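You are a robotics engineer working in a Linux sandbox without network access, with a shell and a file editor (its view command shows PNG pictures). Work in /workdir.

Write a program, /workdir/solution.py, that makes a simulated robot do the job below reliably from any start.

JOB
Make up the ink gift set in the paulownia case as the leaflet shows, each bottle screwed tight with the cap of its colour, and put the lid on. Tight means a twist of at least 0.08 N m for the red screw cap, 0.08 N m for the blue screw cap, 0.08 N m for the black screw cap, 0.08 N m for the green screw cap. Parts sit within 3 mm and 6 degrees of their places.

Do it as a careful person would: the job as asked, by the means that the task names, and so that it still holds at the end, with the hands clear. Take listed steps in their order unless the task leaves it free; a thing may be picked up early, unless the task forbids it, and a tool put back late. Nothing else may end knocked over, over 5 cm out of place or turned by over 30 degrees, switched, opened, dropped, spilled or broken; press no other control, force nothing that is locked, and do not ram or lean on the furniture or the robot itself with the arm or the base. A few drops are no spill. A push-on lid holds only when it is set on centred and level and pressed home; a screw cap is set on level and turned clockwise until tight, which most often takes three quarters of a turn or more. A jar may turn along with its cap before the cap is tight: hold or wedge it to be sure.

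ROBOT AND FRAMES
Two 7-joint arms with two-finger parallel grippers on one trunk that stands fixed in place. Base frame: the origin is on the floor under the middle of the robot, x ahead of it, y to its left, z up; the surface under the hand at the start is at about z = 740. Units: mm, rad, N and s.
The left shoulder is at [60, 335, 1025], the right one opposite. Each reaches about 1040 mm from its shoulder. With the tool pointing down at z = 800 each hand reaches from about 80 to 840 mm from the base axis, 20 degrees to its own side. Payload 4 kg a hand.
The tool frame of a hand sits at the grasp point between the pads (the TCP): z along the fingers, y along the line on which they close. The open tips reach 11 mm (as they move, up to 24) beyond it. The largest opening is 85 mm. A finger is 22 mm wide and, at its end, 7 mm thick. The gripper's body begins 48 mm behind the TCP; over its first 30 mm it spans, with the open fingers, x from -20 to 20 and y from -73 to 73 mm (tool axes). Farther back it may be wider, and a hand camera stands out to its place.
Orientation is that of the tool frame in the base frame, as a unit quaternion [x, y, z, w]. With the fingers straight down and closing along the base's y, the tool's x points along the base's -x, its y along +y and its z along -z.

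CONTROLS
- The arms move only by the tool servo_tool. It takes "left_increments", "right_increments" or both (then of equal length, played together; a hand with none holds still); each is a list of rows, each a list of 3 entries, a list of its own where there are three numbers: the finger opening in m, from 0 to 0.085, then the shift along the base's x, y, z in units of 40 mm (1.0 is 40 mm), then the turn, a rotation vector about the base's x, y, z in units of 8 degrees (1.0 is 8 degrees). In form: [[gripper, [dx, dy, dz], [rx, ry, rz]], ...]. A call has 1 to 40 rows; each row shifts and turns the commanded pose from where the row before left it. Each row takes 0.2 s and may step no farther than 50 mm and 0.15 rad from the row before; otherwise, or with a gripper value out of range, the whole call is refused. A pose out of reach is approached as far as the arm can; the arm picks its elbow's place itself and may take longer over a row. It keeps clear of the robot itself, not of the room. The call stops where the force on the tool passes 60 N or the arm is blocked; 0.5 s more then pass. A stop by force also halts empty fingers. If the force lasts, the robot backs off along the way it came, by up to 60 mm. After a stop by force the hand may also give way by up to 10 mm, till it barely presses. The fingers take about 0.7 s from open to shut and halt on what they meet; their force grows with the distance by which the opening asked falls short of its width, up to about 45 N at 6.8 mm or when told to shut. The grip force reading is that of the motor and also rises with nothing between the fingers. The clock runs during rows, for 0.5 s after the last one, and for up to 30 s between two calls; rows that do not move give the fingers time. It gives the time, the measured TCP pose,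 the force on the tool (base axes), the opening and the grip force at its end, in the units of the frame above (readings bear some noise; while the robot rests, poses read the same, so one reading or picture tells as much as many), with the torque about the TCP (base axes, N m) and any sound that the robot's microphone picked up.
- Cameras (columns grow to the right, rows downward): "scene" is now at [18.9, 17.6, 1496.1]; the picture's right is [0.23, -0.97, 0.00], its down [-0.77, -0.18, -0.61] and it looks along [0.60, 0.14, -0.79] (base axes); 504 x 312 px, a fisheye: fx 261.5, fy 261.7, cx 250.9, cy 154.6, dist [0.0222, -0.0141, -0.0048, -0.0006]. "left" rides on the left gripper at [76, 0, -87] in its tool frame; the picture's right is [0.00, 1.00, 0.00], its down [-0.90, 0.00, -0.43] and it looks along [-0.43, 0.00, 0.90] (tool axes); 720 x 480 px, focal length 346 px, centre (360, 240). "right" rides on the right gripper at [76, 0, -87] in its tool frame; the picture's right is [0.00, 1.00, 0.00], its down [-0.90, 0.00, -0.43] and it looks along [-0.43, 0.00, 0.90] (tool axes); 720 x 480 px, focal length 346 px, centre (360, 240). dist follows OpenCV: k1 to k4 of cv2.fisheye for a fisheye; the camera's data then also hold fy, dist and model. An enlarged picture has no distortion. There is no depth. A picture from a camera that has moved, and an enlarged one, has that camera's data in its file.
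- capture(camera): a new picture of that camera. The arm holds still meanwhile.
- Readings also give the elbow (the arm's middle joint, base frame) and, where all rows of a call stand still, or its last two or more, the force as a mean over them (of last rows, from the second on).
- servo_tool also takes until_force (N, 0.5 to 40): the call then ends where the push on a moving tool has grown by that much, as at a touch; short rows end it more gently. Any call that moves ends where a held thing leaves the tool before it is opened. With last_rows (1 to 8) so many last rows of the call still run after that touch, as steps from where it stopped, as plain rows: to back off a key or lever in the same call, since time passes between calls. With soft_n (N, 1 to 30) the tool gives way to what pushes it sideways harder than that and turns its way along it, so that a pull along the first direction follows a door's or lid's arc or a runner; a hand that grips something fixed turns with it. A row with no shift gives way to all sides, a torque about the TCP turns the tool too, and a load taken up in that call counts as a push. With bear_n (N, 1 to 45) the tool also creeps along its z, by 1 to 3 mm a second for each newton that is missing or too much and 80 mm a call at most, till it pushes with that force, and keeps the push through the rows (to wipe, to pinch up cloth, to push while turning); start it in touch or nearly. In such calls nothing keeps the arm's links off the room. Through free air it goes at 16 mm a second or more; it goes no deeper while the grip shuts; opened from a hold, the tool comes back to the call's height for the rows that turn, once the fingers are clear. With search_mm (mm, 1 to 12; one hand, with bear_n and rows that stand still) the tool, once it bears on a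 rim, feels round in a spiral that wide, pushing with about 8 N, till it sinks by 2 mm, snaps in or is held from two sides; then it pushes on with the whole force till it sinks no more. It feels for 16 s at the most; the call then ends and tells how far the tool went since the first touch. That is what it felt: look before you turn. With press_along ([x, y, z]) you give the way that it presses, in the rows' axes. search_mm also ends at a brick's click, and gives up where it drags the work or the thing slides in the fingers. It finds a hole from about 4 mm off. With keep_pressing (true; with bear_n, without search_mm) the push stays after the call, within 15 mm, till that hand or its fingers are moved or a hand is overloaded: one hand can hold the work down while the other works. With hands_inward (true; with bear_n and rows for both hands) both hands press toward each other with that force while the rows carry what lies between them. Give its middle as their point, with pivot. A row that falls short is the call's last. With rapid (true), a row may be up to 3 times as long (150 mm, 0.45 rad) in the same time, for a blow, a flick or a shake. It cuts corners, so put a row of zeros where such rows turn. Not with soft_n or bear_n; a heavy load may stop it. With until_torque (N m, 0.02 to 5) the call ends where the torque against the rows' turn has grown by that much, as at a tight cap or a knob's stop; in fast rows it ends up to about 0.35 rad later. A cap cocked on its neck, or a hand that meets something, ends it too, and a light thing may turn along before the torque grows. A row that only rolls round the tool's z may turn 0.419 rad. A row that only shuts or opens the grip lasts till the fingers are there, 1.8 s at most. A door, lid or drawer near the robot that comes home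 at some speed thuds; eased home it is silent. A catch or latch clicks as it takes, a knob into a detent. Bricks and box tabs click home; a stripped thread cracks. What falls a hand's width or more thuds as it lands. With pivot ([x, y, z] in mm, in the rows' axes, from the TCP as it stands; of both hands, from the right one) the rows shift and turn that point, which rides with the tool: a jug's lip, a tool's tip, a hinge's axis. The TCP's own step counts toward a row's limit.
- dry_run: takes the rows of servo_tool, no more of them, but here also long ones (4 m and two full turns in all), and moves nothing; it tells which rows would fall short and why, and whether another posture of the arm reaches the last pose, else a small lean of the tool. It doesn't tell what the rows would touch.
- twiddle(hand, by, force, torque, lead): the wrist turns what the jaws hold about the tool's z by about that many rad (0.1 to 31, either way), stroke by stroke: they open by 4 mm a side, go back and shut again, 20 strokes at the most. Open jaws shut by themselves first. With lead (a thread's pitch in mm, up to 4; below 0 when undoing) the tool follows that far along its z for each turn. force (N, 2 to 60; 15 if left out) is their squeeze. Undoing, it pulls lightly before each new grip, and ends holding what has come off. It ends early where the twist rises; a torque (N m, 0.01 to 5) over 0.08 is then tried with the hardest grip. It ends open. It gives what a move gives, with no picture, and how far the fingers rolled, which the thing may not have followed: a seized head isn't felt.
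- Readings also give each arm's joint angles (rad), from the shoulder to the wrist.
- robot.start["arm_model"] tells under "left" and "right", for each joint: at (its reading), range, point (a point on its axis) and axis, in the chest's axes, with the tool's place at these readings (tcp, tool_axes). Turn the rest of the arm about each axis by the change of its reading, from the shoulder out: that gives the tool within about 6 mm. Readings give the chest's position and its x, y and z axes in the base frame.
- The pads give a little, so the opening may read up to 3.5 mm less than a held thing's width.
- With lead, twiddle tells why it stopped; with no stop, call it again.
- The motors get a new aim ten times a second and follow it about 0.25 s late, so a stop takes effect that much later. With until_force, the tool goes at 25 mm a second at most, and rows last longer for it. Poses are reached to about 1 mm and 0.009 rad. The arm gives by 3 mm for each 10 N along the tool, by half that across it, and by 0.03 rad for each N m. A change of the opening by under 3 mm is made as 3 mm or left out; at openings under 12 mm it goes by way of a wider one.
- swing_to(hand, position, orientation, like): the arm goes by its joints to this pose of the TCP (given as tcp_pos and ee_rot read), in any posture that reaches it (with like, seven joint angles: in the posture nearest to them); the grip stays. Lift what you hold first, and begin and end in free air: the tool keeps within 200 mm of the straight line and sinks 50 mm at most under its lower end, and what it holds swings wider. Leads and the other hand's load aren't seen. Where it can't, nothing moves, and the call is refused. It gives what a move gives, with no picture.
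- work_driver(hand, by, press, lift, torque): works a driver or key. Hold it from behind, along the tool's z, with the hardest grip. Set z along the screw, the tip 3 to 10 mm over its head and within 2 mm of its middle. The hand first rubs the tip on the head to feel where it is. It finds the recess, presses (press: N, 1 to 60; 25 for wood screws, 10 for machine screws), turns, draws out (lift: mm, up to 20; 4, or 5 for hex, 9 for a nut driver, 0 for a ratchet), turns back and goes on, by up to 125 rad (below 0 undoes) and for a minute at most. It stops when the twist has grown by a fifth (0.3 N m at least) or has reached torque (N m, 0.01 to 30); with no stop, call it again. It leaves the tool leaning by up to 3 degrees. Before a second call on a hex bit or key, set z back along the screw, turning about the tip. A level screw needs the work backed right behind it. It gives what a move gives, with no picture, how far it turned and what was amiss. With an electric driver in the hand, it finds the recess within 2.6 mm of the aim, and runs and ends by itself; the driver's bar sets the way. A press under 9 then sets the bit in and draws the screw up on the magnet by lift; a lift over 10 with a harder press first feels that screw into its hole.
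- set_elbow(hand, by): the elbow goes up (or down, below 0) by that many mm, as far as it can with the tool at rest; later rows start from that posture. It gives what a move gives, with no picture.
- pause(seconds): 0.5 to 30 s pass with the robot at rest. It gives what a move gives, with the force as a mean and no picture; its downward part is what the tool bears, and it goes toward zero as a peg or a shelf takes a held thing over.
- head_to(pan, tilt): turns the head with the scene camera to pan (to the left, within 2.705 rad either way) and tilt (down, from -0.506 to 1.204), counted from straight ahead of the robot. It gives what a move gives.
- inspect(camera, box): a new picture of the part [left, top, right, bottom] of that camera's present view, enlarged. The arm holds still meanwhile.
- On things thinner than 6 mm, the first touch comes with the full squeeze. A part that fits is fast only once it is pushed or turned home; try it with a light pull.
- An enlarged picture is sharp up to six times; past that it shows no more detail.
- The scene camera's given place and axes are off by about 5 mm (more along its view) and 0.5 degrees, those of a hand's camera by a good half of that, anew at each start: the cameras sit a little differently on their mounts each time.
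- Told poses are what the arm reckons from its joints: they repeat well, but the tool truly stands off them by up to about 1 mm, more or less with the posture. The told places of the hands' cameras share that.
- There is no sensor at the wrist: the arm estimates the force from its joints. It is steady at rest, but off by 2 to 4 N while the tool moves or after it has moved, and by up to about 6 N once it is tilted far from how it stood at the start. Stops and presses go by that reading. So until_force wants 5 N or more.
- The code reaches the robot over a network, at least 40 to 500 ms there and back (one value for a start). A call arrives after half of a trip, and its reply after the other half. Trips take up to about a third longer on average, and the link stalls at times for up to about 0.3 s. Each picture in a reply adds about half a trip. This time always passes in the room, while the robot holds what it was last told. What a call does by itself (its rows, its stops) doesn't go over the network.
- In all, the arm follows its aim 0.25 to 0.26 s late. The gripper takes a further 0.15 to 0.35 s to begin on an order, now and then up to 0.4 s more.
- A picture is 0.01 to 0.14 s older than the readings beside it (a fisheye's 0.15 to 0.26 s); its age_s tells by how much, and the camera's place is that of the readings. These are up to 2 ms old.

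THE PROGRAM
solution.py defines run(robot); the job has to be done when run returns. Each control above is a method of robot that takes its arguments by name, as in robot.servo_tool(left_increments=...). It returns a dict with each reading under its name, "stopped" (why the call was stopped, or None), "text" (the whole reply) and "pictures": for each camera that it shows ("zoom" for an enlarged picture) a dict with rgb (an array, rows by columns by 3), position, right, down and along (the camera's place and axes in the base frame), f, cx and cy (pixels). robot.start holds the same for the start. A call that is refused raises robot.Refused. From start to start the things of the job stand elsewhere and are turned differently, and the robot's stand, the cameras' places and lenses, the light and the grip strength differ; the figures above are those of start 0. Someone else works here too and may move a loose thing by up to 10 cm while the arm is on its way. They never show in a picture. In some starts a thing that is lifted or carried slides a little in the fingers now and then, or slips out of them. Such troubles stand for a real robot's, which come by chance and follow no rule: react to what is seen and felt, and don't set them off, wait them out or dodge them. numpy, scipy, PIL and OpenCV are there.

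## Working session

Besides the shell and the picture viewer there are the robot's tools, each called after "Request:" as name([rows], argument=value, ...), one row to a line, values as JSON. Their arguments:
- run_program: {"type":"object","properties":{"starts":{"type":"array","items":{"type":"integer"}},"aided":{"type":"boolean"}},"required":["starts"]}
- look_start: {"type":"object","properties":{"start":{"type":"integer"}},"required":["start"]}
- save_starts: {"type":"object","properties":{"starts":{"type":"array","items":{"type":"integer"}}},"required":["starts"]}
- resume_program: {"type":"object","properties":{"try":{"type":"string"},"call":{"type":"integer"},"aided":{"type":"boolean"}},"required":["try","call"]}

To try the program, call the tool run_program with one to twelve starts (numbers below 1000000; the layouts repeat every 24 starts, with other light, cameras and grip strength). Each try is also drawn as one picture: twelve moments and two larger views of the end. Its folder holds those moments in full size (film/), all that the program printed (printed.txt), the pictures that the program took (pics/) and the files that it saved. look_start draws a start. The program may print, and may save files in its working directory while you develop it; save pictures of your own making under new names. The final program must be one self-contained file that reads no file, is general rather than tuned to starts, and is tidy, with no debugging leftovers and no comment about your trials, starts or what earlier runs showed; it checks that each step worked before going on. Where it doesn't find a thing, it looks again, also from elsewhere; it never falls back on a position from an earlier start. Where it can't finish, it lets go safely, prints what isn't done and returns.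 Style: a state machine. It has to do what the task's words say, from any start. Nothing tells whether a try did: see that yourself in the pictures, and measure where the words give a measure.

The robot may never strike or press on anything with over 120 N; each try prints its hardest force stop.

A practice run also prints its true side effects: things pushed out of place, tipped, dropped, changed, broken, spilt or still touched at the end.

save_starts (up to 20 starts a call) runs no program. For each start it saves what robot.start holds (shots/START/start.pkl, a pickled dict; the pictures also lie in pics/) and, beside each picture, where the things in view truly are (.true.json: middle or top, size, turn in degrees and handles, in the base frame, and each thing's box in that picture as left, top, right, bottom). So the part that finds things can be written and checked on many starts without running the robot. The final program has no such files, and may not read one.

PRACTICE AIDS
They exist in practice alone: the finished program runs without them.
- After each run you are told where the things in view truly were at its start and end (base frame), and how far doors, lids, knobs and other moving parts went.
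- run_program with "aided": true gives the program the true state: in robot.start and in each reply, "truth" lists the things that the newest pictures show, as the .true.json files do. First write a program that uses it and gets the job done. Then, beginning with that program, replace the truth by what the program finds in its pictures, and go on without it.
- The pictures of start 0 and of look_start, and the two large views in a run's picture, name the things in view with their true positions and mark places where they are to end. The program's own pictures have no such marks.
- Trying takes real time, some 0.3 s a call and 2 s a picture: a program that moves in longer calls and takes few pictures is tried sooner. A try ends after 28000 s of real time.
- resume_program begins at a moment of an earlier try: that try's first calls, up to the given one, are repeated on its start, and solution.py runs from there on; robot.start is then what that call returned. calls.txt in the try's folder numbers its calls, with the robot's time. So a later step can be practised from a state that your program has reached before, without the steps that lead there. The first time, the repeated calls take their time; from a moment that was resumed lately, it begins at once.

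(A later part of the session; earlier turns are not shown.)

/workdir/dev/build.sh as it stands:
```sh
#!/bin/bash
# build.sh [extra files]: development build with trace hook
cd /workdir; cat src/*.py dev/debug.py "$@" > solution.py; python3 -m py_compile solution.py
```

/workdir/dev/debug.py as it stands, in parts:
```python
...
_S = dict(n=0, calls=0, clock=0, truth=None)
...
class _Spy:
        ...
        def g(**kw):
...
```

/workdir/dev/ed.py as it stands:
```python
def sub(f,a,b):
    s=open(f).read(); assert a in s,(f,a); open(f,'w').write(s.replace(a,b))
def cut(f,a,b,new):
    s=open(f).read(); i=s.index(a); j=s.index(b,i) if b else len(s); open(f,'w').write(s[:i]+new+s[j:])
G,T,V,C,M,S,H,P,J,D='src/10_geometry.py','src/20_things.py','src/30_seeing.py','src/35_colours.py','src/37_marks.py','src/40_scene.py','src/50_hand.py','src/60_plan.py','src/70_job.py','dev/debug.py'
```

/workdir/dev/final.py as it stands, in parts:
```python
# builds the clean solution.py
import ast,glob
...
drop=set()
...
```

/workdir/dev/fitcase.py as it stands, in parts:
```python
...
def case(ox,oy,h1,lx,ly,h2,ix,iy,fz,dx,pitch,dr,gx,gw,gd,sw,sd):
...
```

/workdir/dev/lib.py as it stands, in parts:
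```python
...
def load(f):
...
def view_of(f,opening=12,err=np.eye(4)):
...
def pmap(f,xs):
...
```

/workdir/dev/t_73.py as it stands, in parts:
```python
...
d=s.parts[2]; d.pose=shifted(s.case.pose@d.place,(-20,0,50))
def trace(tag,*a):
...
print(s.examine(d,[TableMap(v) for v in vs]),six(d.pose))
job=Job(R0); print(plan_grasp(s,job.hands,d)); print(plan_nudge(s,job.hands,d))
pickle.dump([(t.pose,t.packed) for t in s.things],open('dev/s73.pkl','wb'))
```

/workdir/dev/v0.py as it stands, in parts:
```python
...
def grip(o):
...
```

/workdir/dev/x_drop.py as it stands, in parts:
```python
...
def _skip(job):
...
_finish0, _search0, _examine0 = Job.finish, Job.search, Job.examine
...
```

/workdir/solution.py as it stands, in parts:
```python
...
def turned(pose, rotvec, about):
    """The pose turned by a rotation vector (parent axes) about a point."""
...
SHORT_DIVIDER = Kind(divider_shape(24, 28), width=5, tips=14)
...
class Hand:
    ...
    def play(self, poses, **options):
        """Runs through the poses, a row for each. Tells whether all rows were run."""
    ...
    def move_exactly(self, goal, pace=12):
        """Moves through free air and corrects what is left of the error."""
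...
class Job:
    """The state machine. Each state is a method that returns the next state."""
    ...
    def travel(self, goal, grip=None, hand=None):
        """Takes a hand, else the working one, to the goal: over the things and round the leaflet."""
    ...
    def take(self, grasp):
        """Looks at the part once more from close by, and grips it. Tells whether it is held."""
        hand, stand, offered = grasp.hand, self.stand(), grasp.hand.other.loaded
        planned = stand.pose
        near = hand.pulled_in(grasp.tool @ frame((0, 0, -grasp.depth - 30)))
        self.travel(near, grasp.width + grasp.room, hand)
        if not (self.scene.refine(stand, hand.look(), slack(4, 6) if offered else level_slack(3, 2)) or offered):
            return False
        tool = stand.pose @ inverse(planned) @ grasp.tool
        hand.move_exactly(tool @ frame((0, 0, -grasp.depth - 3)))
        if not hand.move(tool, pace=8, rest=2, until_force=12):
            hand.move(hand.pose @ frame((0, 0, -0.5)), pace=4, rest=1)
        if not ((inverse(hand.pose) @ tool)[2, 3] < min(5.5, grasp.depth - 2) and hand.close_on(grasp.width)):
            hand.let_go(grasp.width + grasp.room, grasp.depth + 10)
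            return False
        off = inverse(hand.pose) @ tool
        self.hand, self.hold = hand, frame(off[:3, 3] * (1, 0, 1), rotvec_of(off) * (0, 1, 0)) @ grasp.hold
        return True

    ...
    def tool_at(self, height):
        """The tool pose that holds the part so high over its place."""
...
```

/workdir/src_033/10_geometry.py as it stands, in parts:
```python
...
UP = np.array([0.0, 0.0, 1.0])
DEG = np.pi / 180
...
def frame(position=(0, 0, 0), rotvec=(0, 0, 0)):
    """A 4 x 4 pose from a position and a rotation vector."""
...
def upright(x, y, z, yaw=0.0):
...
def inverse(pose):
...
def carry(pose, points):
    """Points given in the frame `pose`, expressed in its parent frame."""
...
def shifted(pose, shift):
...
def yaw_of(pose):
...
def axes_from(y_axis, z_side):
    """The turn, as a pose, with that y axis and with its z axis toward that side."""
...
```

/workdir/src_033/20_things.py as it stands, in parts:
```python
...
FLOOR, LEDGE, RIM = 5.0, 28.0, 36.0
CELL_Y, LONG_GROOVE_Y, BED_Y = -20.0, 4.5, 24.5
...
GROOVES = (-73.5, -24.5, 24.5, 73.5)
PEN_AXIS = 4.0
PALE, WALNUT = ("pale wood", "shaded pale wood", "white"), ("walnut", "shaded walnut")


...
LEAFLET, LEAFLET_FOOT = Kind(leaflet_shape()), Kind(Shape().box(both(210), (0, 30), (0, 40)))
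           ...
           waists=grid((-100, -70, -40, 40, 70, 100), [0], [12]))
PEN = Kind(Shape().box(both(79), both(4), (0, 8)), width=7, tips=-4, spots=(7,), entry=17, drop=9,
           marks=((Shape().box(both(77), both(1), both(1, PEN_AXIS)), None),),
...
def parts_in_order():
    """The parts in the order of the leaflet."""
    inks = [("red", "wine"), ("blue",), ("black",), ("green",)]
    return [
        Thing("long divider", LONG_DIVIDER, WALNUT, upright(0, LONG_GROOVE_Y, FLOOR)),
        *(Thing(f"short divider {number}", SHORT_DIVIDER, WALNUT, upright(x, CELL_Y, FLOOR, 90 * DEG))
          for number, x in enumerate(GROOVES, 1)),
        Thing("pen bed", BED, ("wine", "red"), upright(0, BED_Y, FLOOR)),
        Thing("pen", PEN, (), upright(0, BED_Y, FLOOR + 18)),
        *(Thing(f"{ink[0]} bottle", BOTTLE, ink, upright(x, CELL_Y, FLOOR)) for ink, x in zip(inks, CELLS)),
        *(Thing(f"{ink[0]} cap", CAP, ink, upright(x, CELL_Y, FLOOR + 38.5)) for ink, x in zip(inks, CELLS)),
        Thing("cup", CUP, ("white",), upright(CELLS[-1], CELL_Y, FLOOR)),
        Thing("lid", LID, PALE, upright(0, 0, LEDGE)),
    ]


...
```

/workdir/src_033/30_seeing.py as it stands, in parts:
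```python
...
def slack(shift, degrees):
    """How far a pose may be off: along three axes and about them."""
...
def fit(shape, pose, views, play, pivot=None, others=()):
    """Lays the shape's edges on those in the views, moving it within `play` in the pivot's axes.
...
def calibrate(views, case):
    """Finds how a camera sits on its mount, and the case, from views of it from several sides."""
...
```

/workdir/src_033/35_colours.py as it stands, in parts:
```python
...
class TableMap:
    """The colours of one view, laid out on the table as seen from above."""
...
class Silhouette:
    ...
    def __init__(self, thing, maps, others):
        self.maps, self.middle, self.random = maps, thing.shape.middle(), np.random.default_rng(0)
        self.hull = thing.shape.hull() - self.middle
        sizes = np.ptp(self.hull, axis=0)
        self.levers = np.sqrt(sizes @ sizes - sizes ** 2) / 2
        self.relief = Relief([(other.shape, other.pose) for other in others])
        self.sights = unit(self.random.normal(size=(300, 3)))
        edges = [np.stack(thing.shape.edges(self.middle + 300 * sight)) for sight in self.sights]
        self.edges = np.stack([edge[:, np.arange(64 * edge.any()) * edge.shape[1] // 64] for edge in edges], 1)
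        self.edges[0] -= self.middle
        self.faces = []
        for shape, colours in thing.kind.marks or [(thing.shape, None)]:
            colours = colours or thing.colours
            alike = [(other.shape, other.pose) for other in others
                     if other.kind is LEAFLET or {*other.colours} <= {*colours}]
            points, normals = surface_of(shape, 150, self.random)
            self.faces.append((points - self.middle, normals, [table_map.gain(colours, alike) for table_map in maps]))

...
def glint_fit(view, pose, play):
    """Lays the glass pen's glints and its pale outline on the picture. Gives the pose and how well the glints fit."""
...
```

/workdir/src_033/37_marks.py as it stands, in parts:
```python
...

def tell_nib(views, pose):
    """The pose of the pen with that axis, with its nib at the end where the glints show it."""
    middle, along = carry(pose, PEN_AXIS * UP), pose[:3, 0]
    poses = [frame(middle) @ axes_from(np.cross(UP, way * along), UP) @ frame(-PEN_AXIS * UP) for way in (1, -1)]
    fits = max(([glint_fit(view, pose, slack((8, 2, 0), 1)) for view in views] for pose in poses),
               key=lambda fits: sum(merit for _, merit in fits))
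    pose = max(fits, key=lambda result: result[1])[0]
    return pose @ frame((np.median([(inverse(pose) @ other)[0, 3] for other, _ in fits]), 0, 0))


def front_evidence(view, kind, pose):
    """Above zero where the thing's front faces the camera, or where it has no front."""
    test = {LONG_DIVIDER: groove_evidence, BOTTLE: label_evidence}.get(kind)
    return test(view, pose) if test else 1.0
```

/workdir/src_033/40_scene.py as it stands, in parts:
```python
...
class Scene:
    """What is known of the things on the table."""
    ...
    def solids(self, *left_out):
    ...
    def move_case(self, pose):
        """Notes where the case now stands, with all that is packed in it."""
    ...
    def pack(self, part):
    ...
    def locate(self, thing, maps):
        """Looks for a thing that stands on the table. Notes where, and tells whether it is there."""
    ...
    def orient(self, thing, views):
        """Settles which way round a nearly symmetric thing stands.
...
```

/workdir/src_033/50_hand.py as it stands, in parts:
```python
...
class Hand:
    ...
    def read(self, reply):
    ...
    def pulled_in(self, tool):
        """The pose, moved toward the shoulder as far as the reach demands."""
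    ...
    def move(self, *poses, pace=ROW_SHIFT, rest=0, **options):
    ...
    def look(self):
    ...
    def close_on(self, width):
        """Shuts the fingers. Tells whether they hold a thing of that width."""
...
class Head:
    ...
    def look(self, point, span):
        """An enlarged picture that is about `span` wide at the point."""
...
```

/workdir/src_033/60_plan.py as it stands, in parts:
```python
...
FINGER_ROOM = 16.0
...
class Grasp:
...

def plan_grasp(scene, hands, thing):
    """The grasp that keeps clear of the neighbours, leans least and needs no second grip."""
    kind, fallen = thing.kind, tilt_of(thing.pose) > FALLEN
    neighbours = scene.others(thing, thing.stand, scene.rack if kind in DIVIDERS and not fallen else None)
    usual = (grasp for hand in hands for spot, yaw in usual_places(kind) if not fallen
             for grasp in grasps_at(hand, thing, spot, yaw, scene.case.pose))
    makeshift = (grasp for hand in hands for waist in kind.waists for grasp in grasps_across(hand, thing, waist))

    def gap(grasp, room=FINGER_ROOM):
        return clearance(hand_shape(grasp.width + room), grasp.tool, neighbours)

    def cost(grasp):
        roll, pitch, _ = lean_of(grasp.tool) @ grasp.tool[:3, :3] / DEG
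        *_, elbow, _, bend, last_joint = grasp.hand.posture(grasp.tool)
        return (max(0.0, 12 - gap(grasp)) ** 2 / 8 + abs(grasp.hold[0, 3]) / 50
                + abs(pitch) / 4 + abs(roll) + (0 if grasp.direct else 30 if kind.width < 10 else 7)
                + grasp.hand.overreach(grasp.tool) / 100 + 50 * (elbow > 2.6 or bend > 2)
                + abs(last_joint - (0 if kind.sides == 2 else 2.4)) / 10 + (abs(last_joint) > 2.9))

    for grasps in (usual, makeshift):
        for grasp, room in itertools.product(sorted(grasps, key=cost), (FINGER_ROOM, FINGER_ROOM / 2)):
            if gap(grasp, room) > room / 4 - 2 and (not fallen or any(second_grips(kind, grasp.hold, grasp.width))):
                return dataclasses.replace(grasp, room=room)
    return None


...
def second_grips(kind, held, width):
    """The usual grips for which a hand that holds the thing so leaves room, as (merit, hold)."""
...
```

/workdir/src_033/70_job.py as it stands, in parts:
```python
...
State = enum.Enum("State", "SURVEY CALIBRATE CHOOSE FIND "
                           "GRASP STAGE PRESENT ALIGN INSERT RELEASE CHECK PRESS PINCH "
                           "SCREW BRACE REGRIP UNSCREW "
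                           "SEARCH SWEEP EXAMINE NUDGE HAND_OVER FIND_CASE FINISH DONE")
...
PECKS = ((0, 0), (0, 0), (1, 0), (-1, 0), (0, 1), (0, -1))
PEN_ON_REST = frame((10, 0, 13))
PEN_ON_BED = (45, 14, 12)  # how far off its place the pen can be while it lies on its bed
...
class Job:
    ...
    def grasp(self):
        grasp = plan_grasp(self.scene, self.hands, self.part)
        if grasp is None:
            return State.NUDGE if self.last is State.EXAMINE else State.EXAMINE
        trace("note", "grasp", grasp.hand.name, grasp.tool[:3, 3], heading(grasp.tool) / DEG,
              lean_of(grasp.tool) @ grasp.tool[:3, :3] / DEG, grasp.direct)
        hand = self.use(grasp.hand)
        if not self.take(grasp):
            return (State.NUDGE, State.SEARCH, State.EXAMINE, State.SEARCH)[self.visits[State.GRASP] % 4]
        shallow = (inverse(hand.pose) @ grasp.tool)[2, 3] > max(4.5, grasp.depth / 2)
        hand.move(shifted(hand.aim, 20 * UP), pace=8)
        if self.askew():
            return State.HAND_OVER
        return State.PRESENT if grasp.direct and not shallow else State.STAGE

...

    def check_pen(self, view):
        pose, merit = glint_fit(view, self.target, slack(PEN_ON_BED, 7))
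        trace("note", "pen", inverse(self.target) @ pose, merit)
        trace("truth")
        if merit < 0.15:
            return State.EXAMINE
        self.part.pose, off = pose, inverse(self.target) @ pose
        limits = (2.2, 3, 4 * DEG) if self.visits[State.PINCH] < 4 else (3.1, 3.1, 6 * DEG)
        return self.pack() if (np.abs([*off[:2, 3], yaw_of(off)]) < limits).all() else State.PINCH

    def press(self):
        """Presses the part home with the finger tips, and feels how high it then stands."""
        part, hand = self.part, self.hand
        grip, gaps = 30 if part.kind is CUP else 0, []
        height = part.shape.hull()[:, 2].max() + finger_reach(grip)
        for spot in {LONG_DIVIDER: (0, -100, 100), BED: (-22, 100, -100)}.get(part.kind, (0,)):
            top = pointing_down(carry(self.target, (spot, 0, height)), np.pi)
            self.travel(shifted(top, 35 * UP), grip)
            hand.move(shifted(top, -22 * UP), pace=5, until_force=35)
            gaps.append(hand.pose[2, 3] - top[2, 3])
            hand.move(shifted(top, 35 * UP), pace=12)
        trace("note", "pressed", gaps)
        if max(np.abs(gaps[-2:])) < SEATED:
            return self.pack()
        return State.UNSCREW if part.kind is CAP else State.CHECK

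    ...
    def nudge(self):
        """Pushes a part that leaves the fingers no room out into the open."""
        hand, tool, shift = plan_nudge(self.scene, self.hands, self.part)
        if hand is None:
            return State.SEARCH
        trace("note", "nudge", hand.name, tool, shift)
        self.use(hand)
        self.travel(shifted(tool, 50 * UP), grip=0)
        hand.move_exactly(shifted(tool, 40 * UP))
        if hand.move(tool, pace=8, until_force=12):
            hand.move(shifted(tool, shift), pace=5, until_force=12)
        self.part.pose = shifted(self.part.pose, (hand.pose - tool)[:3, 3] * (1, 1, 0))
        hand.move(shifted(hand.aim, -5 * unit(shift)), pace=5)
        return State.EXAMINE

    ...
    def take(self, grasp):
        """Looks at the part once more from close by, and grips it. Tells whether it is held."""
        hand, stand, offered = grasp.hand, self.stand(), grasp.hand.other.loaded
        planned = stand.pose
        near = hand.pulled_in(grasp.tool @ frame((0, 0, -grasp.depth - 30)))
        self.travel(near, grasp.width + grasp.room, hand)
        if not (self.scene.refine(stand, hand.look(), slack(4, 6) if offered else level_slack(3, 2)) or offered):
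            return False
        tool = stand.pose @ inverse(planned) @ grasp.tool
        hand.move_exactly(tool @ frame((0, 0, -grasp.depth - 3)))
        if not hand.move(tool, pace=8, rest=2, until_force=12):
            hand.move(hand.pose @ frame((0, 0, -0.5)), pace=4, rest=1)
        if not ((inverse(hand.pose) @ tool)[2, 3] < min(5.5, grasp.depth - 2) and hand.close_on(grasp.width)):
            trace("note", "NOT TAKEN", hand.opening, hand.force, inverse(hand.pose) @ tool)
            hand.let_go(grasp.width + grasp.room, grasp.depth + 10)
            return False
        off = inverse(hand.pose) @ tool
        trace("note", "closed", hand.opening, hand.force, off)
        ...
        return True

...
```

```bash
cd /workdir; export OMP_NUM_THREADS=1 OPENBLAS_NUM_THREADS=1; cat dev/pens.py; for r in 026 027 028 029 030; do for f in runs/${r}_*/log.txt; do awk -v r=$(basename $(dirname $f)) '/^   pen \[/{m=$2" "$3; got=1} /TRUTH flocked/{if(got) b=$5" "$6" "$7} /TRUTH gift/{if(got&&!done){print r, m, "bed", b, "pen", $5,$6,$7,$8; done=1}}' $f; done; done | tr -d '[],' | awk '{printf "%s meas %5.1f %5.1f  true %4.0f %4.0f %3.0f\n",$1,$2,$3,$6-$10,$9-$5,$11-$7}' | column -c 160
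```

```text
import sys,re,glob
for d in sorted(glob.glob(f'runs/{sys.argv[1]}*')):
    out=[d[-7:]]
    for l in open(d+'/log.txt'):
        l=l.strip()
        nums=lambda: [float(x) for x in re.findall(r'-?\d+\.?\d*', l)]
        if l.startswith('PEN OFF'): out.append('\n  OFF %.0f,%.0f'%tuple(nums()[:2]))
        elif l.startswith('pen ['): n=nums(); out.append('M(%.1f %.1f %.1f)'%(n[0],n[1],n[5]))
        elif l.startswith('PEN TRUE'): out.append('T(%.0f %.0f %.0f)'%tuple(nums()[:3]))
        elif l.startswith('on pen: NOT'): out.append('x%.1f'%nums()[0])
        elif l.startswith('on pen'): n=nums(); out.append('%.0f/%.0fN/%.0f'%(n[2]+19,n[8],n[9]))
        elif 'ACCEPTED' in l: out.append('OK')
        elif 'SLIP' in l: out.append('SLIP')
        elif l.startswith('== EXAMINE pen call'): out.append('EX')
    print(' '.join(out)[:int(sys.argv[2]) if len(sys.argv)>2 else 1500])
```

```bash
cd /workdir; export OMP_NUM_THREADS=1 OPENBLAS_NUM_THREADS=1; python3 dev/pens.py 030 420; python3 - <<'E'
import cv2,numpy as np
L=[('72','1169_right'),('76','1209_right'),('78','1245_left'),('79','1233_right'),('83','1216_right')]
ims=[]
for s,n in L:
    im=cv2.imread(f'runs/033_start{s}/pics/{n}.png'); hsv=im.astype(int); m=((hsv[...,2]>1.5*hsv[...,1])&(hsv[...,0]>hsv[...,1])&(hsv[...,2]>40)).astype(np.uint8)
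    k,lab,st,c=cv2.connectedComponentsWithStats(cv2.morphologyEx(m,cv2.MORPH_CLOSE,np.ones((3,15)))); i=1+st[1:,4].argmax(); x,y,w,h,_=st[i]
    cr=im[y-5:y+65,max(x+w-360,0):max(x+w-360,0)+350]; ims.append(cv2.putText(cv2.resize((255*(cr/255.)**.7).astype(np.uint8),None,fx=4,fy=4,interpolation=cv2.INTER_CUBIC)[20:230],s,(5,30),0,1,(0,255,255),2))
cv2.imwrite('view/a.jpg',np.vstack(ims))
E
```

```text
start24 M(0.0 0.0 -0.6) OK T(-0 0 0) 13/-0N/9 13/-0N/6 
  OFF -7,-10 M(-8.6 -13.4 -0.6) T(-8 -11 6) M(-6.6 -9.4 -0.6) T(-7 -9 6) 2/18N/10 2/17N/10 3/14N/9 9/5N/9 7/8N/9 M(-10.0 0.2 1.8) T(-8 0 2) 9/8N/9 13/0N/9 13/-1N/8 M(3.0 -0.6 -1.2) T(2 -1 0) 9/6N/10 12/2N/10 13/0N/6 M(-1.5 -0.5 -1.2) OK T(-1 -1 0) 9/5N/10 12/1N/10 13/0N/7 
  OFF 9,0 M(7.5 -0.1 -1.2) T(7 0 0) 13/-0N/8 13/-1N/6 M(-1.5 0.0 -1.2) OK T(-2 0 0) 13/-0N
start27 M(-0.0 -0.5 -0.6) OK T(-1 -1 0) 13/-1N/8 13/-1N/7 
  OFF 6,0 M(6.0 -1.1 -1.2) T(5 -1 0) 13/-1N/8 14/-1N/6 M(-1.0 -0.5 -0.6) OK T(-2 -1 0) 12/1N/10 13/1N/7 
  OFF -12,8 M(-14.9 5.7 -0.6) T(-15 8 6) M(-13.9 5.6 -0.6) T(-15 9 6) 1/13N/10 1/15N/10 1/13N/10 1/15N/10 7/7N/9 M(-16.5 0.7 -0.6) T(-16 2 2) 11/5N/10 11/4N/10 SLIP EX M(-15.5 -0.5 0.0) T(-16 2 2) 12/2N/10 12/2N/10 M(1.0 0.5 -1.2) OK T(-1 0 0) 13/-0N/9 14/
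start28 M(0.0 1.0 -1.2) OK T(-0 1 0) 14/-0N/8 13/0N/6 
  OFF 4,-10 M(1.2 -12.5 -1.2) T(3 -11 6) M(3.6 1.3 -3.5) T(4 1 0) 11/4N/9 12/4N/6 M(-0.5 0.0 -0.6) OK T(-1 0 0) 11/3N/9 12/3N/6 
  OFF 13,8 M(14.6 4.8 -0.6) T(12 9 6) M(1.6 7.0 -1.2) T(12 9 6) 3/15N/10 8/10N/8 8/8N/9 8/8N/8 8/9N/8 M(17.9 -5.7 -7.0) T(13 13 6) EX EX M(13.3 -9.8 -1.2) T(13 13 6) EX
start29 M(-0.5 0.0 -1.8) OK T(-1 1 0) 11/6N/9 12/6N/6 
  OFF -13,10 M(-15.8 7.8 -1.2) T(-16 11 6) M(-16.3 7.8 -1.2) T(-15 13 6) 6/14N/8 4/16N/8 5/15N/8 2/19N/8 3/17N/8 M(-9.4 8.2 -4.1) T(-16 10 6) M(-16.5 5.0 0.0) T(-17 9 6) 1/17N/11 0/17N/11 1/18N/10 2/18N/10 0/23N/10 M(-19.1 4.1 1.2) T(-17 9 6) M(-19.6 4.1 1.2) T(-16 10 6) 1/18N/10 0/19N/10 1/19N/9 1/19N/9 0/23N/9 M(-38.5 0.6 0.6) T(-16 14 6) 1/17N/10 2/20N/10 2/20
start30 M(0.0 1.0 -1.2) OK T(1 1 0) 14/1N/8 14/1N/6 
  OFF -7,8 M(-9.0 0.6 -3.5) T(-6 2 2) 14/1N/9 14/1N/8 M(2.5 -0.1 -1.8) T(4 0 0) 13/1N/9 13/1N/6 M(1.5 -0.0 -1.2) OK T(2 -1 0) 13/3N/9 13/3N/6 
  OFF -10,-10 M(-13.6 -12.4 -0.6) T(-10 -10 6) M(-12.8 -9.1 -1.8) T(-10 -7 6) 2/21N/10 2/19N/10 2/18N/10 3/19N/10 10/8N/9 M(-11.5 -0.5 2.3) T(-10 -1 2) 12/5N/8 12/6N/8 M(2.0 0.5 -0.6) OK T(1 0 0) 13/2N/8 13/2N/6 
  OFF -8,10
start32 SLIP SLIP M(0.0 1.5 -0.6) OK T(-1 0 0) 13/3N/8 13/2N/7 
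  OFF 8,-10 M(8.8 -12.2 -1.2) T(8 -10 6) M(9.7 -9.3 -1.8) T(9 -7 6) 2/18N/9 2/17N/9 4/12N/8 4/15N/8 4/13N/9 M(7.5 0.0 0.0) T(6 0 0) 11/5N/10 12/3N/7 M(0.0 0.0 -1.2) OK T(-1 1 0) 11/5N/9 12/4N/7 
  OFF -6,0 M(-8.5 -0.9 -0.6) T(-7 0 2) 11/4N/9 12/4N/8 M(2.5 0.5 -1.2) T(2 1 0) 12/4N/9 12/3N/6 M(0.5 -0.0 -1.2) OK T(-1 1 0) 11/5N/9 12/4N/7 
  OFF -5,8 M(-4.4 
```

View /workdir/view/a.jpg

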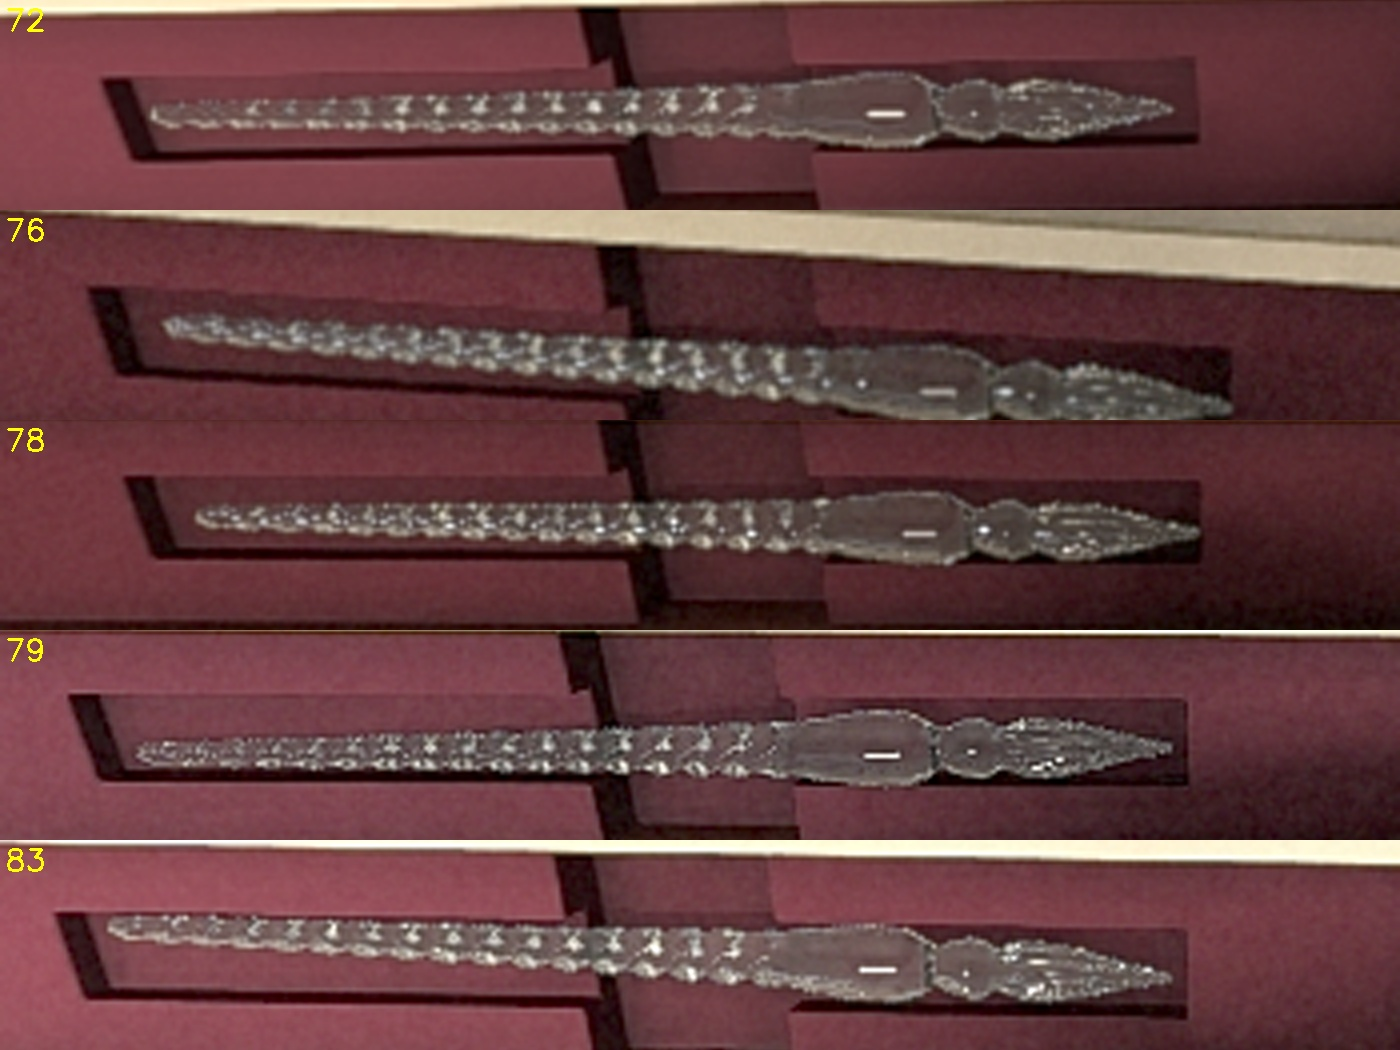

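```bash
cd /workdir; export OMP_NUM_THREADS=1 OPENBLAS_NUM_THREADS=1; cat > dev/t_track.py <<'E'
# the pen's place in the case through a run, from the hand pictures of CHECK
exec(open('/workdir/dev/replay.py').read())
def track(run):
    fs=sorted((f for f in glob.glob(f'runs/{run}/pics/*.png') if '/000_' not in f),key=lambda f:int(os.path.basename(f).split('_')[0]))
    s=Scene(); v=view_of(fs[0]); s.locate(s.case,[TableMap(v)]); s.orient(s.case,[v]); E={}
    E['right'],s.case.pose,_=calibrate([view_of(f,85) for f in fs[1:5]],s.case.pose)
    E['left'],s.case.pose,_=calibrate([view_of(f,85) for f in fs[5:9]],s.case.pose)
    for p in s.parts[:6]: s.pack(p)
    out=[]
    for f in fs[60:]:
        side=f.split('_')[-1][:-4]
        if side=='zoom': continue
        j=json.load(open(f[:-4]+'.json')); q=carry(inverse(s.case.pose),np.array(j['position']))
        if abs(j['position'][2]-976.5)>4 or abs(q[0])>110 or abs(q[1]-55)>40 or j['right'][1]>-0.99: continue
        v=view_of(f,85,E[side]); c,sh=fit(s.case.shape,s.case.pose,[v],slack((4,4,1.5),(.2,.2,2)),others=s.solids(s.case)); s.move_case(c)
        t=c@s.parts[6].place; p,m=glint_fit(v,t,slack((12,4,0),2))
        if m>0.15: out.append((int(os.path.basename(f).split('_')[0]),*(inverse(t)@p)[:2,3],q[0],side,t,E[side]))
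    return out
if __name__=='__main__':
    runs=[os.path.basename(d) for a in sys.argv[1:] for d in sorted(glob.glob('runs/'+a+'*'))]
    T=dict(zip(runs,pmap(track,runs))); pickle.dump(T,open('dev/track.pkl','wb'))
    for r,o in T.items(): print(r,o and o[0][0],' '.join('%4.1f'%x[1] for x in o))
E
time python3 dev/t_track.py 033 031
```

```text
033_start72 406 -0.5 -1.0 -0.0 -0.5 -0.5 -0.5 -0.5 -0.0 -0.5 -0.5 -0.5 -1.0 -0.0 -0.5  0.5  0.5 -0.5 -1.0 -0.0  0.0 -0.0  0.5  0.0 -0.5 -0.5
033_start73 [] 
033_start74 405  1.5  1.0  0.5  0.5  1.5  2.0  2.0  3.0  1.5  1.0  0.0  0.5  1.0  1.0  0.5  1.5  0.5  1.0  0.5  1.0  1.0  0.5  0.5  0.5  0.5
033_start75 456  0.0 -0.5  0.0 -1.5  0.0  0.5  0.0  0.5  0.0  0.5  0.0  0.0  0.0 -0.5  0.5 -0.5  0.0  0.0  1.0  0.0 -1.0  0.5  1.0 -0.5  0.0
033_start76 407  1.0  1.0  1.0  0.5  1.0  1.0  1.0  1.0  2.0  2.0  0.5  1.0  1.0  1.5  2.5  2.5  2.5  3.0  3.0  2.5  2.5  0.5  3.0  3.5  1.0
033_start77 419 -0.0 -0.0 -0.0  0.0 -0.0 -0.0  0.5  0.5  0.5  0.5 -0.0 -0.0  0.5 -0.0 -0.0  1.0  0.5  0.0  0.5 -0.0 -0.0 -0.0  0.5  1.0 -1.5
033_start78 404 -0.5 -0.0 -0.5 -0.5 -1.0 -0.5 -0.0 -0.0  0.5  0.5  1.0  1.0  1.0  1.0  1.5  1.0  1.5  1.5  1.5  1.5  1.5  2.0  2.0  2.0
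033_start79 415  0.0 -0.5  0.0 -1.0  0.0 -0.5  0.0  0.0  0.0  0.5  0.0  0.5  0.0  0.5  0.0  0.5  0.5  1.5  0.0  0.5  0.0  0.5  1.0  0.5  0.0
033_start80 468  2.0  1.5  1.5  1.5  2.0  1.5  2.5  2.0  2.0  2.0  2.0  2.0  1.5  2.0  2.0  1.5  2.0  2.0  2.0  1.5  2.0  1.5  2.0  1.5  2.0
033_start81 446  0.5  1.0  1.0  1.0  1.0  0.5  1.0  0.5  1.0  1.5  1.0  1.0  1.0  1.5  1.0  1.5  1.5  1.5  0.0  0.5  0.0  0.5 -0.0  1.0
033_start82 472 -0.0 -0.5  0.5 -0.5 -0.5 -0.0 -0.5  0.5  0.5  0.5 -0.0 -0.5 -0.0 -0.5  1.0  1.0  0.5  0.5  1.0  1.0  0.5  0.5  0.5  1.0  1.0  1.0
033_start83 433  0.5  0.5  0.5  0.0  0.0  1.0  0.0  0.5  1.1  0.6  1.1  0.0  0.6  1.1  1.1  1.1  1.1  0.5  1.0  0.5  1.0  1.5  1.0  0.5
031_start60 430  1.0  1.5  0.5 -1.0  0.5  2.0  4.0  1.0  1.5  2.5  2.5  3.0  2.5  3.0  2.5  3.0  4.5  3.0  2.0  1.0  2.0  2.0  2.0  2.5
031_start61 420 -0.0 -0.0  0.5 -0.5 -0.5 -0.0 -0.0 -0.0 -0.0  0.5  0.5  0.0  0.5  0.5  0.5 -0.0  0.5 -0.0 -0.0 -0.0 -0.5  0.5 -0.0  1.0 -1.0
031_start62 417  0.5  0.0  0.5  0.5  0.5  0.5  1.0  0.5  0.5  1.0  1.0  0.5  0.5  1.0  1.0  1.0  1.5  1.0  1.0  1.0  1.0  0.0  1.0  1.0  0.5
031_start63 438  0.5 -0.5 -0.0 -0.5 -0.0  0.5  0.5  1.0  0.5  0.5  0.5  0.5  0.5  0.5  0.5  1.0  0.5  1.0  0.5  0.5  0.5 -0.0 -0.0 -0.0  0.5  0.5  0.5  1.0
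031_start64 418  0.5  0.5  0.0  0.0  0.5  1.0  0.0  0.5  0.5  0.5  1.0  1.5  1.5  1.5  1.5  1.5  1.0  1.5  1.5  1.5  1.5  1.5  1.0  2.0
031_start65 549 -0.5 -0.0 -0.0 -1.0 -0.0 -0.0 -0.0 -0.0  1.0 -0.5  0.5 -0.0  0.5  0.5 -0.0 -0.0 -0.5 -0.0 -0.5 -0.5 -0.5 -0.5 -0.0 -0.0 -0.5
031_start66 443  0.5  0.5  0.0  0.5  0.0  1.0  0.5  0.5  0.5  0.5  0.5  0.5  0.0  0.0  1.0  1.0  1.0  1.0  1.0  0.5  1.0  1.0  1.5  1.5  1.0
031_start67 446 -0.4 -0.5  0.0  0.0 -0.5 -0.5  0.5  0.0  0.0  0.5  0.0  0.0  0.5  0.0  1.0  0.0  0.5  1.0  1.0  1.0  0.5  0.5  0.0  0.5  1.0
031_start68 460  1.0  1.0  1.0 -1.5  0.5  0.5  1.0  0.0  0.5 -0.0  0.5  1.0  1.0  1.0  1.0  0.5  0.5  1.0  0.0  0.5  1.0 -1.0  0.0  0.5  2.0
031_start69 430  0.0  0.0  1.0  0.0 -0.5  1.0  1.0  0.5  0.5  0.0 -0.5  0.5  0.0 -0.0  0.5  1.0  1.0 -0.5  0.5  0.5  0.5  0.5  0.5 -0.5  0.5
031_start70 402 -1.5 -1.5 -1.5 -2.5 -1.5 -1.0 -1.0 -1.5 -1.5 -0.5 -1.0 -1.0  0.0 -0.5 -1.0 -1.0 -0.5 -0.5 -0.5 -1.5 -1.5 -1.5 -0.5 -1.5 -2.0
031_start71 414 -0.4 -0.0 -0.0 -1.0 -0.0 -0.0  1.5 -0.0 -0.0  0.5 -0.0 -0.5 -0.0 -0.0  0.5 -0.5 -0.5  0.5 -0.0 -0.0 -0.0 -0.0 -0.0 -0.0 -0.5
real	2m58.416s
user	5m24.924s
sys	0m11.566s
```

```bash
cd /workdir; export OMP_NUM_THREADS=1 OPENBLAS_NUM_THREADS=1; diff -r src src_033 && echo "src unchanged"; python3 - <<'E'
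exec(open('dev/ed.py').read())
# the pen
sub(T,'PEN_AXIS = 4.0\n','PEN_AXIS = 4.0\nNIB_ROOM = 0.75  # the pen is laid so far off the middle of its groove, to leave its nib room to settle\n')
sub(T,'upright(0, BED_Y, FLOOR + 18)','upright(-NIB_ROOM, BED_Y, FLOOR + 18)')
sub(T,'tips=-4, spots=(7,)','tips=-4, spots=(7 + NIB_ROOM,)')
sub(J,'PEN_ON_REST = frame((10, 0, 13))','PEN_ON_REST = frame((10.3, 0, 13))')
cut(M,'def tell_nib','def front_evidence','''def pen_fit(views, pose, play):
    """The best of the pen's fits in several views, moved lengthwise to their median, and their mean merit."""
    poses, merits = zip(*[glint_fit(view, pose, play) for view in views])
    best = poses[np.argmax(merits)]
    return best @ frame((np.median((inverse(best) @ poses)[:, 0, 3]), 0, 0)), np.mean(merits)


def tell_nib(views, pose):
    """The pose of the pen with that axis, with its nib at the end where the glints show it."""
    middle, along = carry(pose, PEN_AXIS * UP), pose[:3, 0]
    poses = [frame(middle) @ axes_from(np.cross(UP, way * along), UP) @ frame(-PEN_AXIS * UP) for way in (1, -1)]
    return max((pen_fit(views, pose, slack((8, 2, 0), 1)) for pose in poses), key=lambda result: result[1])[0]


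''')
cut(J,'    def check_pen','    def press','''    def check_pen(self, view):
        """The glass shows differently from each place, so it is measured from three."""
        hand, views = self.hand, [view]
        for step in (25, -50):
            hand.move(hand.pulled_in(shifted(hand.aim, step * self.target[:3, 0])), pace=12, rest=2)
            views.append(hand.look())
        pose, merit = pen_fit(views, self.target, slack(PEN_ON_BED, 7))
        trace("note", "pen", inverse(self.target) @ pose, merit)
        trace("truth")
        if merit < 0.15:
            return State.EXAMINE
        self.part.pose, off = pose, inverse(self.target) @ pose
        middle, limits = (0, (1.3, 3, 4)) if self.visits[State.PINCH] < 4 else (NIB_ROOM, (3.1, 3.1, 6))
        errors = np.abs([off[0, 3] - middle, off[1, 3], yaw_of(off) / DEG])
        return self.pack() if (errors < limits).all() else State.PINCH

''')
# tight spots
sub(P,'''def plan_grasp(scene, hands, thing):
    """The grasp that keeps clear of the neighbours, leans least and needs no second grip."""
''','''def plan_grasp(scene, hands, thing, brush):
    """The grasp that keeps clear of the neighbours, leans least and needs no second grip.

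    Where none keeps clear, the fingers may brush past them by that much.
    """
''')
sub(P,'''    for grasps in (usual, makeshift):
        for grasp, room in itertools.product(sorted(grasps, key=cost), (FINGER_ROOM, FINGER_ROOM / 2)):
            if gap(grasp, room) > room / 4 - 2 and (not fallen or any(second_grips(kind, grasp.hold, grasp.width))):
                return dataclasses.replace(grasp, room=room)
    return None
''','''    tight = []
    for grasps in (usual, makeshift):
        for grasp, room in itertools.product(sorted(grasps, key=cost), (FINGER_ROOM, FINGER_ROOM / 2)):
            spare = gap(grasp, room) - (room / 4 - 2)
            if spare > -brush and (not fallen or any(second_grips(kind, grasp.hold, grasp.width))):
                if spare > 0:
                    return dataclasses.replace(grasp, room=room)
                tight.append((spare, dataclasses.replace(grasp, room=FINGER_ROOM / 3)))
    return max(tight, key=lambda plan: plan[0], default=(0, None))[1]
''')
sub(J,'grasp = plan_grasp(self.scene, self.hands, self.part)','grasp = plan_grasp(self.scene, self.hands, self.part, brush=min(self.visits[State.NUDGE], 2))')
sub(J,'''        if hand is None:
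            return State.SEARCH
''','''        if hand is None:
            return State.GRASP if self.visits[State.NUDGE] < 3 else State.SEARCH
''')
sub(J,'''        if not ((inverse(hand.pose) @ tool)[2, 3] < min(5.5, grasp.depth - 2) and hand.close_on(grasp.width)):
''','''        leeway = min(grasp.depth - 2, 5.5 if grasp.room == FINGER_ROOM else 11)
        if not ((inverse(hand.pose) @ tool)[2, 3] < leeway and hand.close_on(grasp.width)):
''')
sub(C,'''            alike = [(other.shape, other.pose) for other in others
                     if other.kind is LEAFLET or {*other.colours} <= {*colours}]
''','''            alike = [(piece, other.pose) for other in others for piece, hues in ((other.shape, None), *other.kind.marks)
                     if other.kind is LEAFLET or {*(hues or other.colours)} <= {*colours}]
''')
E
grep -n "def gain" -B22 -A14 src/35_colours.py | sed -n 1,60p; sed -i 's/plan_grasp(s,job.hands,d)/plan_grasp(s,job.hands,d,1)/' dev/t_73.py; awk 'length>119{print FILENAME": "FNR}' src/*.py
```

```text
src unchanged
56-
57-class TableMap:
58-    """The colours of one view, laid out on the table as seen from above."""
59-
60-    STEP = 2.5
61-
62-    def __init__(self, view):
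63-        self.view = view
64-        axes = np.arange(*TABLE_X, self.STEP), np.arange(*TABLE_Y, self.STEP)
65-        points = grid(*axes, [TABLE])
66-        self.points = points.reshape(*map(len, axes), 3)
67-        self.shown = view.shows(points).reshape(self.points.shape[:2])
68-        self.colours = {name: layer * self.shown
69-                        for name, layer in likeness(view, view.project(self.points)).items()}
70-
71-    def patches(self, colours, known):
72-        """How surely each spot has one of the colours and shows none of the known things."""
73-        own = sum(self.colours[colour] for colour in colours)
74-        patchy = own > 0.1
75-        own[patchy] *= self.view.shows(self.points[patchy], known, margin=3)
76-        return own
77-
78:    def gain(self, colours, known):
79-        """How much each spot speaks for a thing of the colours, or against it. Clear glass has none."""
80-        if not colours:
81-            return np.float32(glitter(self.view, self.view.project(self.points)) * self.shown - 0.15)
82-        foreign = 1 - sum(self.colours[colour] for colour in colours)
83-        return self.patches(colours, known) - 0.35 * foreign * self.shown - 0.4 * self.colours["table"] - 0.05
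84-
85-    def behind(self, layer, points):
86-        """A layer's values where the lines of sight through the points meet the table."""
87-        eye = self.view.eye
88-        spots = eye[:2] + (points[..., :2] - eye[:2]) * (eye[2] - TABLE) / np.maximum(eye[2] - points[..., 2:], 1)
89-        cells = (spots - self.points[0, 0, :2]) / self.STEP
90-        return cv2.remap(layer, np.float32(cells[..., 1]), np.float32(cells[..., 0]), cv2.INTER_LINEAR)
91-
92-    def stencils(self, hull, place, yaws):
src/35_colours.py: 183
```

```bash
cd /workdir; export OMP_NUM_THREADS=1 OPENBLAS_NUM_THREADS=1; python3 - <<'E'
exec(open('dev/ed.py').read())
sub(C,'''            alike = [(piece, other.pose) for other in others for piece, hues in ((other.shape, None), *other.kind.marks)
''','''            alike = [(piece, other.pose) for other in others
                     for piece, hues in ((other.shape, None), *other.kind.marks)
''')
sub(J,'brush=min(self.visits[State.NUDGE], 2))','brush=2 if self.visits[State.NUDGE] else 0)')
sub(J,'State.GRASP if self.visits[State.NUDGE] < 3 else State.SEARCH','State.GRASP if self.visits[State.NUDGE] == 1 else State.SEARCH')
sub(J,'''        hand.move_exactly(tool @ frame((0, 0, -grasp.depth - 3)))
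''','''        run_up, leeway = (3, 5.5) if grasp.room == FINGER_ROOM else (28, 11)
        hand.move_exactly(hand.pulled_in(tool @ frame((0, 0, -grasp.depth - run_up))))
''')
sub(J,'''        leeway = min(grasp.depth - 2, 5.5 if grasp.room == FINGER_ROOM else 11)
        if not ((inverse(hand.pose) @ tool)[2, 3] < leeway and hand.close_on(grasp.width)):
''','''        if not ((inverse(hand.pose) @ tool)[2, 3] < min(leeway, grasp.depth - 2) and hand.close_on(grasp.width)):
''')
E
cat >> dev/t_73.py <<'E'
for dx in (0,.5,1,-.5,-1):
    p=d.pose; d.pose=shifted(p,(dx,dx,0))
    print(dx,[(lambda g:g and (round(g.room,1),g.direct,round(g.depth,1)))(plan_grasp(s,job.hands,d,b)) for b in (0,2)]); d.pose=p
E
python3 dev/t_73.py | tail -5
cat > dev/x_cfg.py <<'E'
# practice only: lets each short divider fall over the row of cells, turned anyhow
SEED = 11; PENOK = True
CHANCE = lambda name: 0
WANT = lambda name: 'divider' in name
_align0 = Job.align; _fell = set()
def _align(job):
    if job.part.kind is not SHORT_DIVIDER or job.part.name in _fell: return _align0(job)
    _fell.add(job.part.name); rng, hand = _S['rng'], job.hand
    goal = job.tool_at(68); back = rng.uniform(0, 1)
    goal = turned(shifted(goal, (-25 * back, rng.uniform(-25, 25), 0)), UP * -hand.side * back * 60 * DEG, goal[:3, 3])
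    job.travel(goal); hand.loaded = False; hand.grip = 16; hand.play([hand.aim] * 3); hand.robot.pause(seconds=1)
    raise Slip
Job.align = _align
Job.search = lambda job: _skip(job) if job.visits[State.SEARCH] > 2 else _search0(job)
Job.examine = lambda job: _skip(job) if job.visits[State.EXAMINE] > 6 else _examine0(job)
E
dev/build.sh dev/x_drop.py dev/x_cfg.py; cat dev/flow.py
```

```text
0 [(8.0, True, np.float64(16.0)), (8.0, True, np.float64(16.0))]
0.5 [(8.0, True, np.float64(16.0)), (8.0, True, np.float64(16.0))]
1 [None, (5.3, True, np.float64(16.0))]
-0.5 [(8.0, True, np.float64(16.0)), (8.0, True, np.float64(16.0))]
-1 [(8.0, True, np.float64(16.0)), (8.0, True, np.float64(16.0))]
# flow.py RUNPREFIX: the states of each part that had a mishap
import sys,re,glob,os
for r in sorted(glob.glob(f'/workdir/runs/{sys.argv[1]}*')):
    print('####',os.path.basename(r)); P={}; part=''; wide=''
    for l in open(r+'/log.txt'):
        m=re.match(r'== (\w+) (.*) ?call (\d+)',l)
        if m:
            part=m[2].strip()
            if m[1] not in('CHOOSE','RELEASE','ALIGN'): P.setdefault(part,[]).append(m[1][:5].lower()+('@'+m[3] if m[1] in('EXAMINE',) else ''))
        elif 'WIDE' in l: wide=l.strip()
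        else:
            m=re.search('SLIP|INTERRUPTED|NOT TAKEN|Traceback|SKIPPED|REFUSED|blocked|crack',l)
            if m: P.setdefault(part,[]).append(m[0].upper())
    for p,s in P.items():
        t=' '.join(s).replace('find grasp present SLIP ','').replace('screw check brace check regri screw check regri screw check regri screw check','SCREWED')
        if re.search('exami|searc|SKIP|INTERR|TRACE|REFUS|find_',t):
            ok=re.fullmatch(r'(find grasp stage SLIP )?exami@\d+ grasp (hand_ )?(stage (find|exami@\d+) grasp )?prese inser (check( press)?|SCREWED)',t.replace('find grasp prese SLIP ',''))
            if ok: print('  ',p,'ok',ok[2] or '',end=';')
            else: print('\n  *',p+':',t.replace('find grasp prese SLIP ',''))
    print(wide)
```

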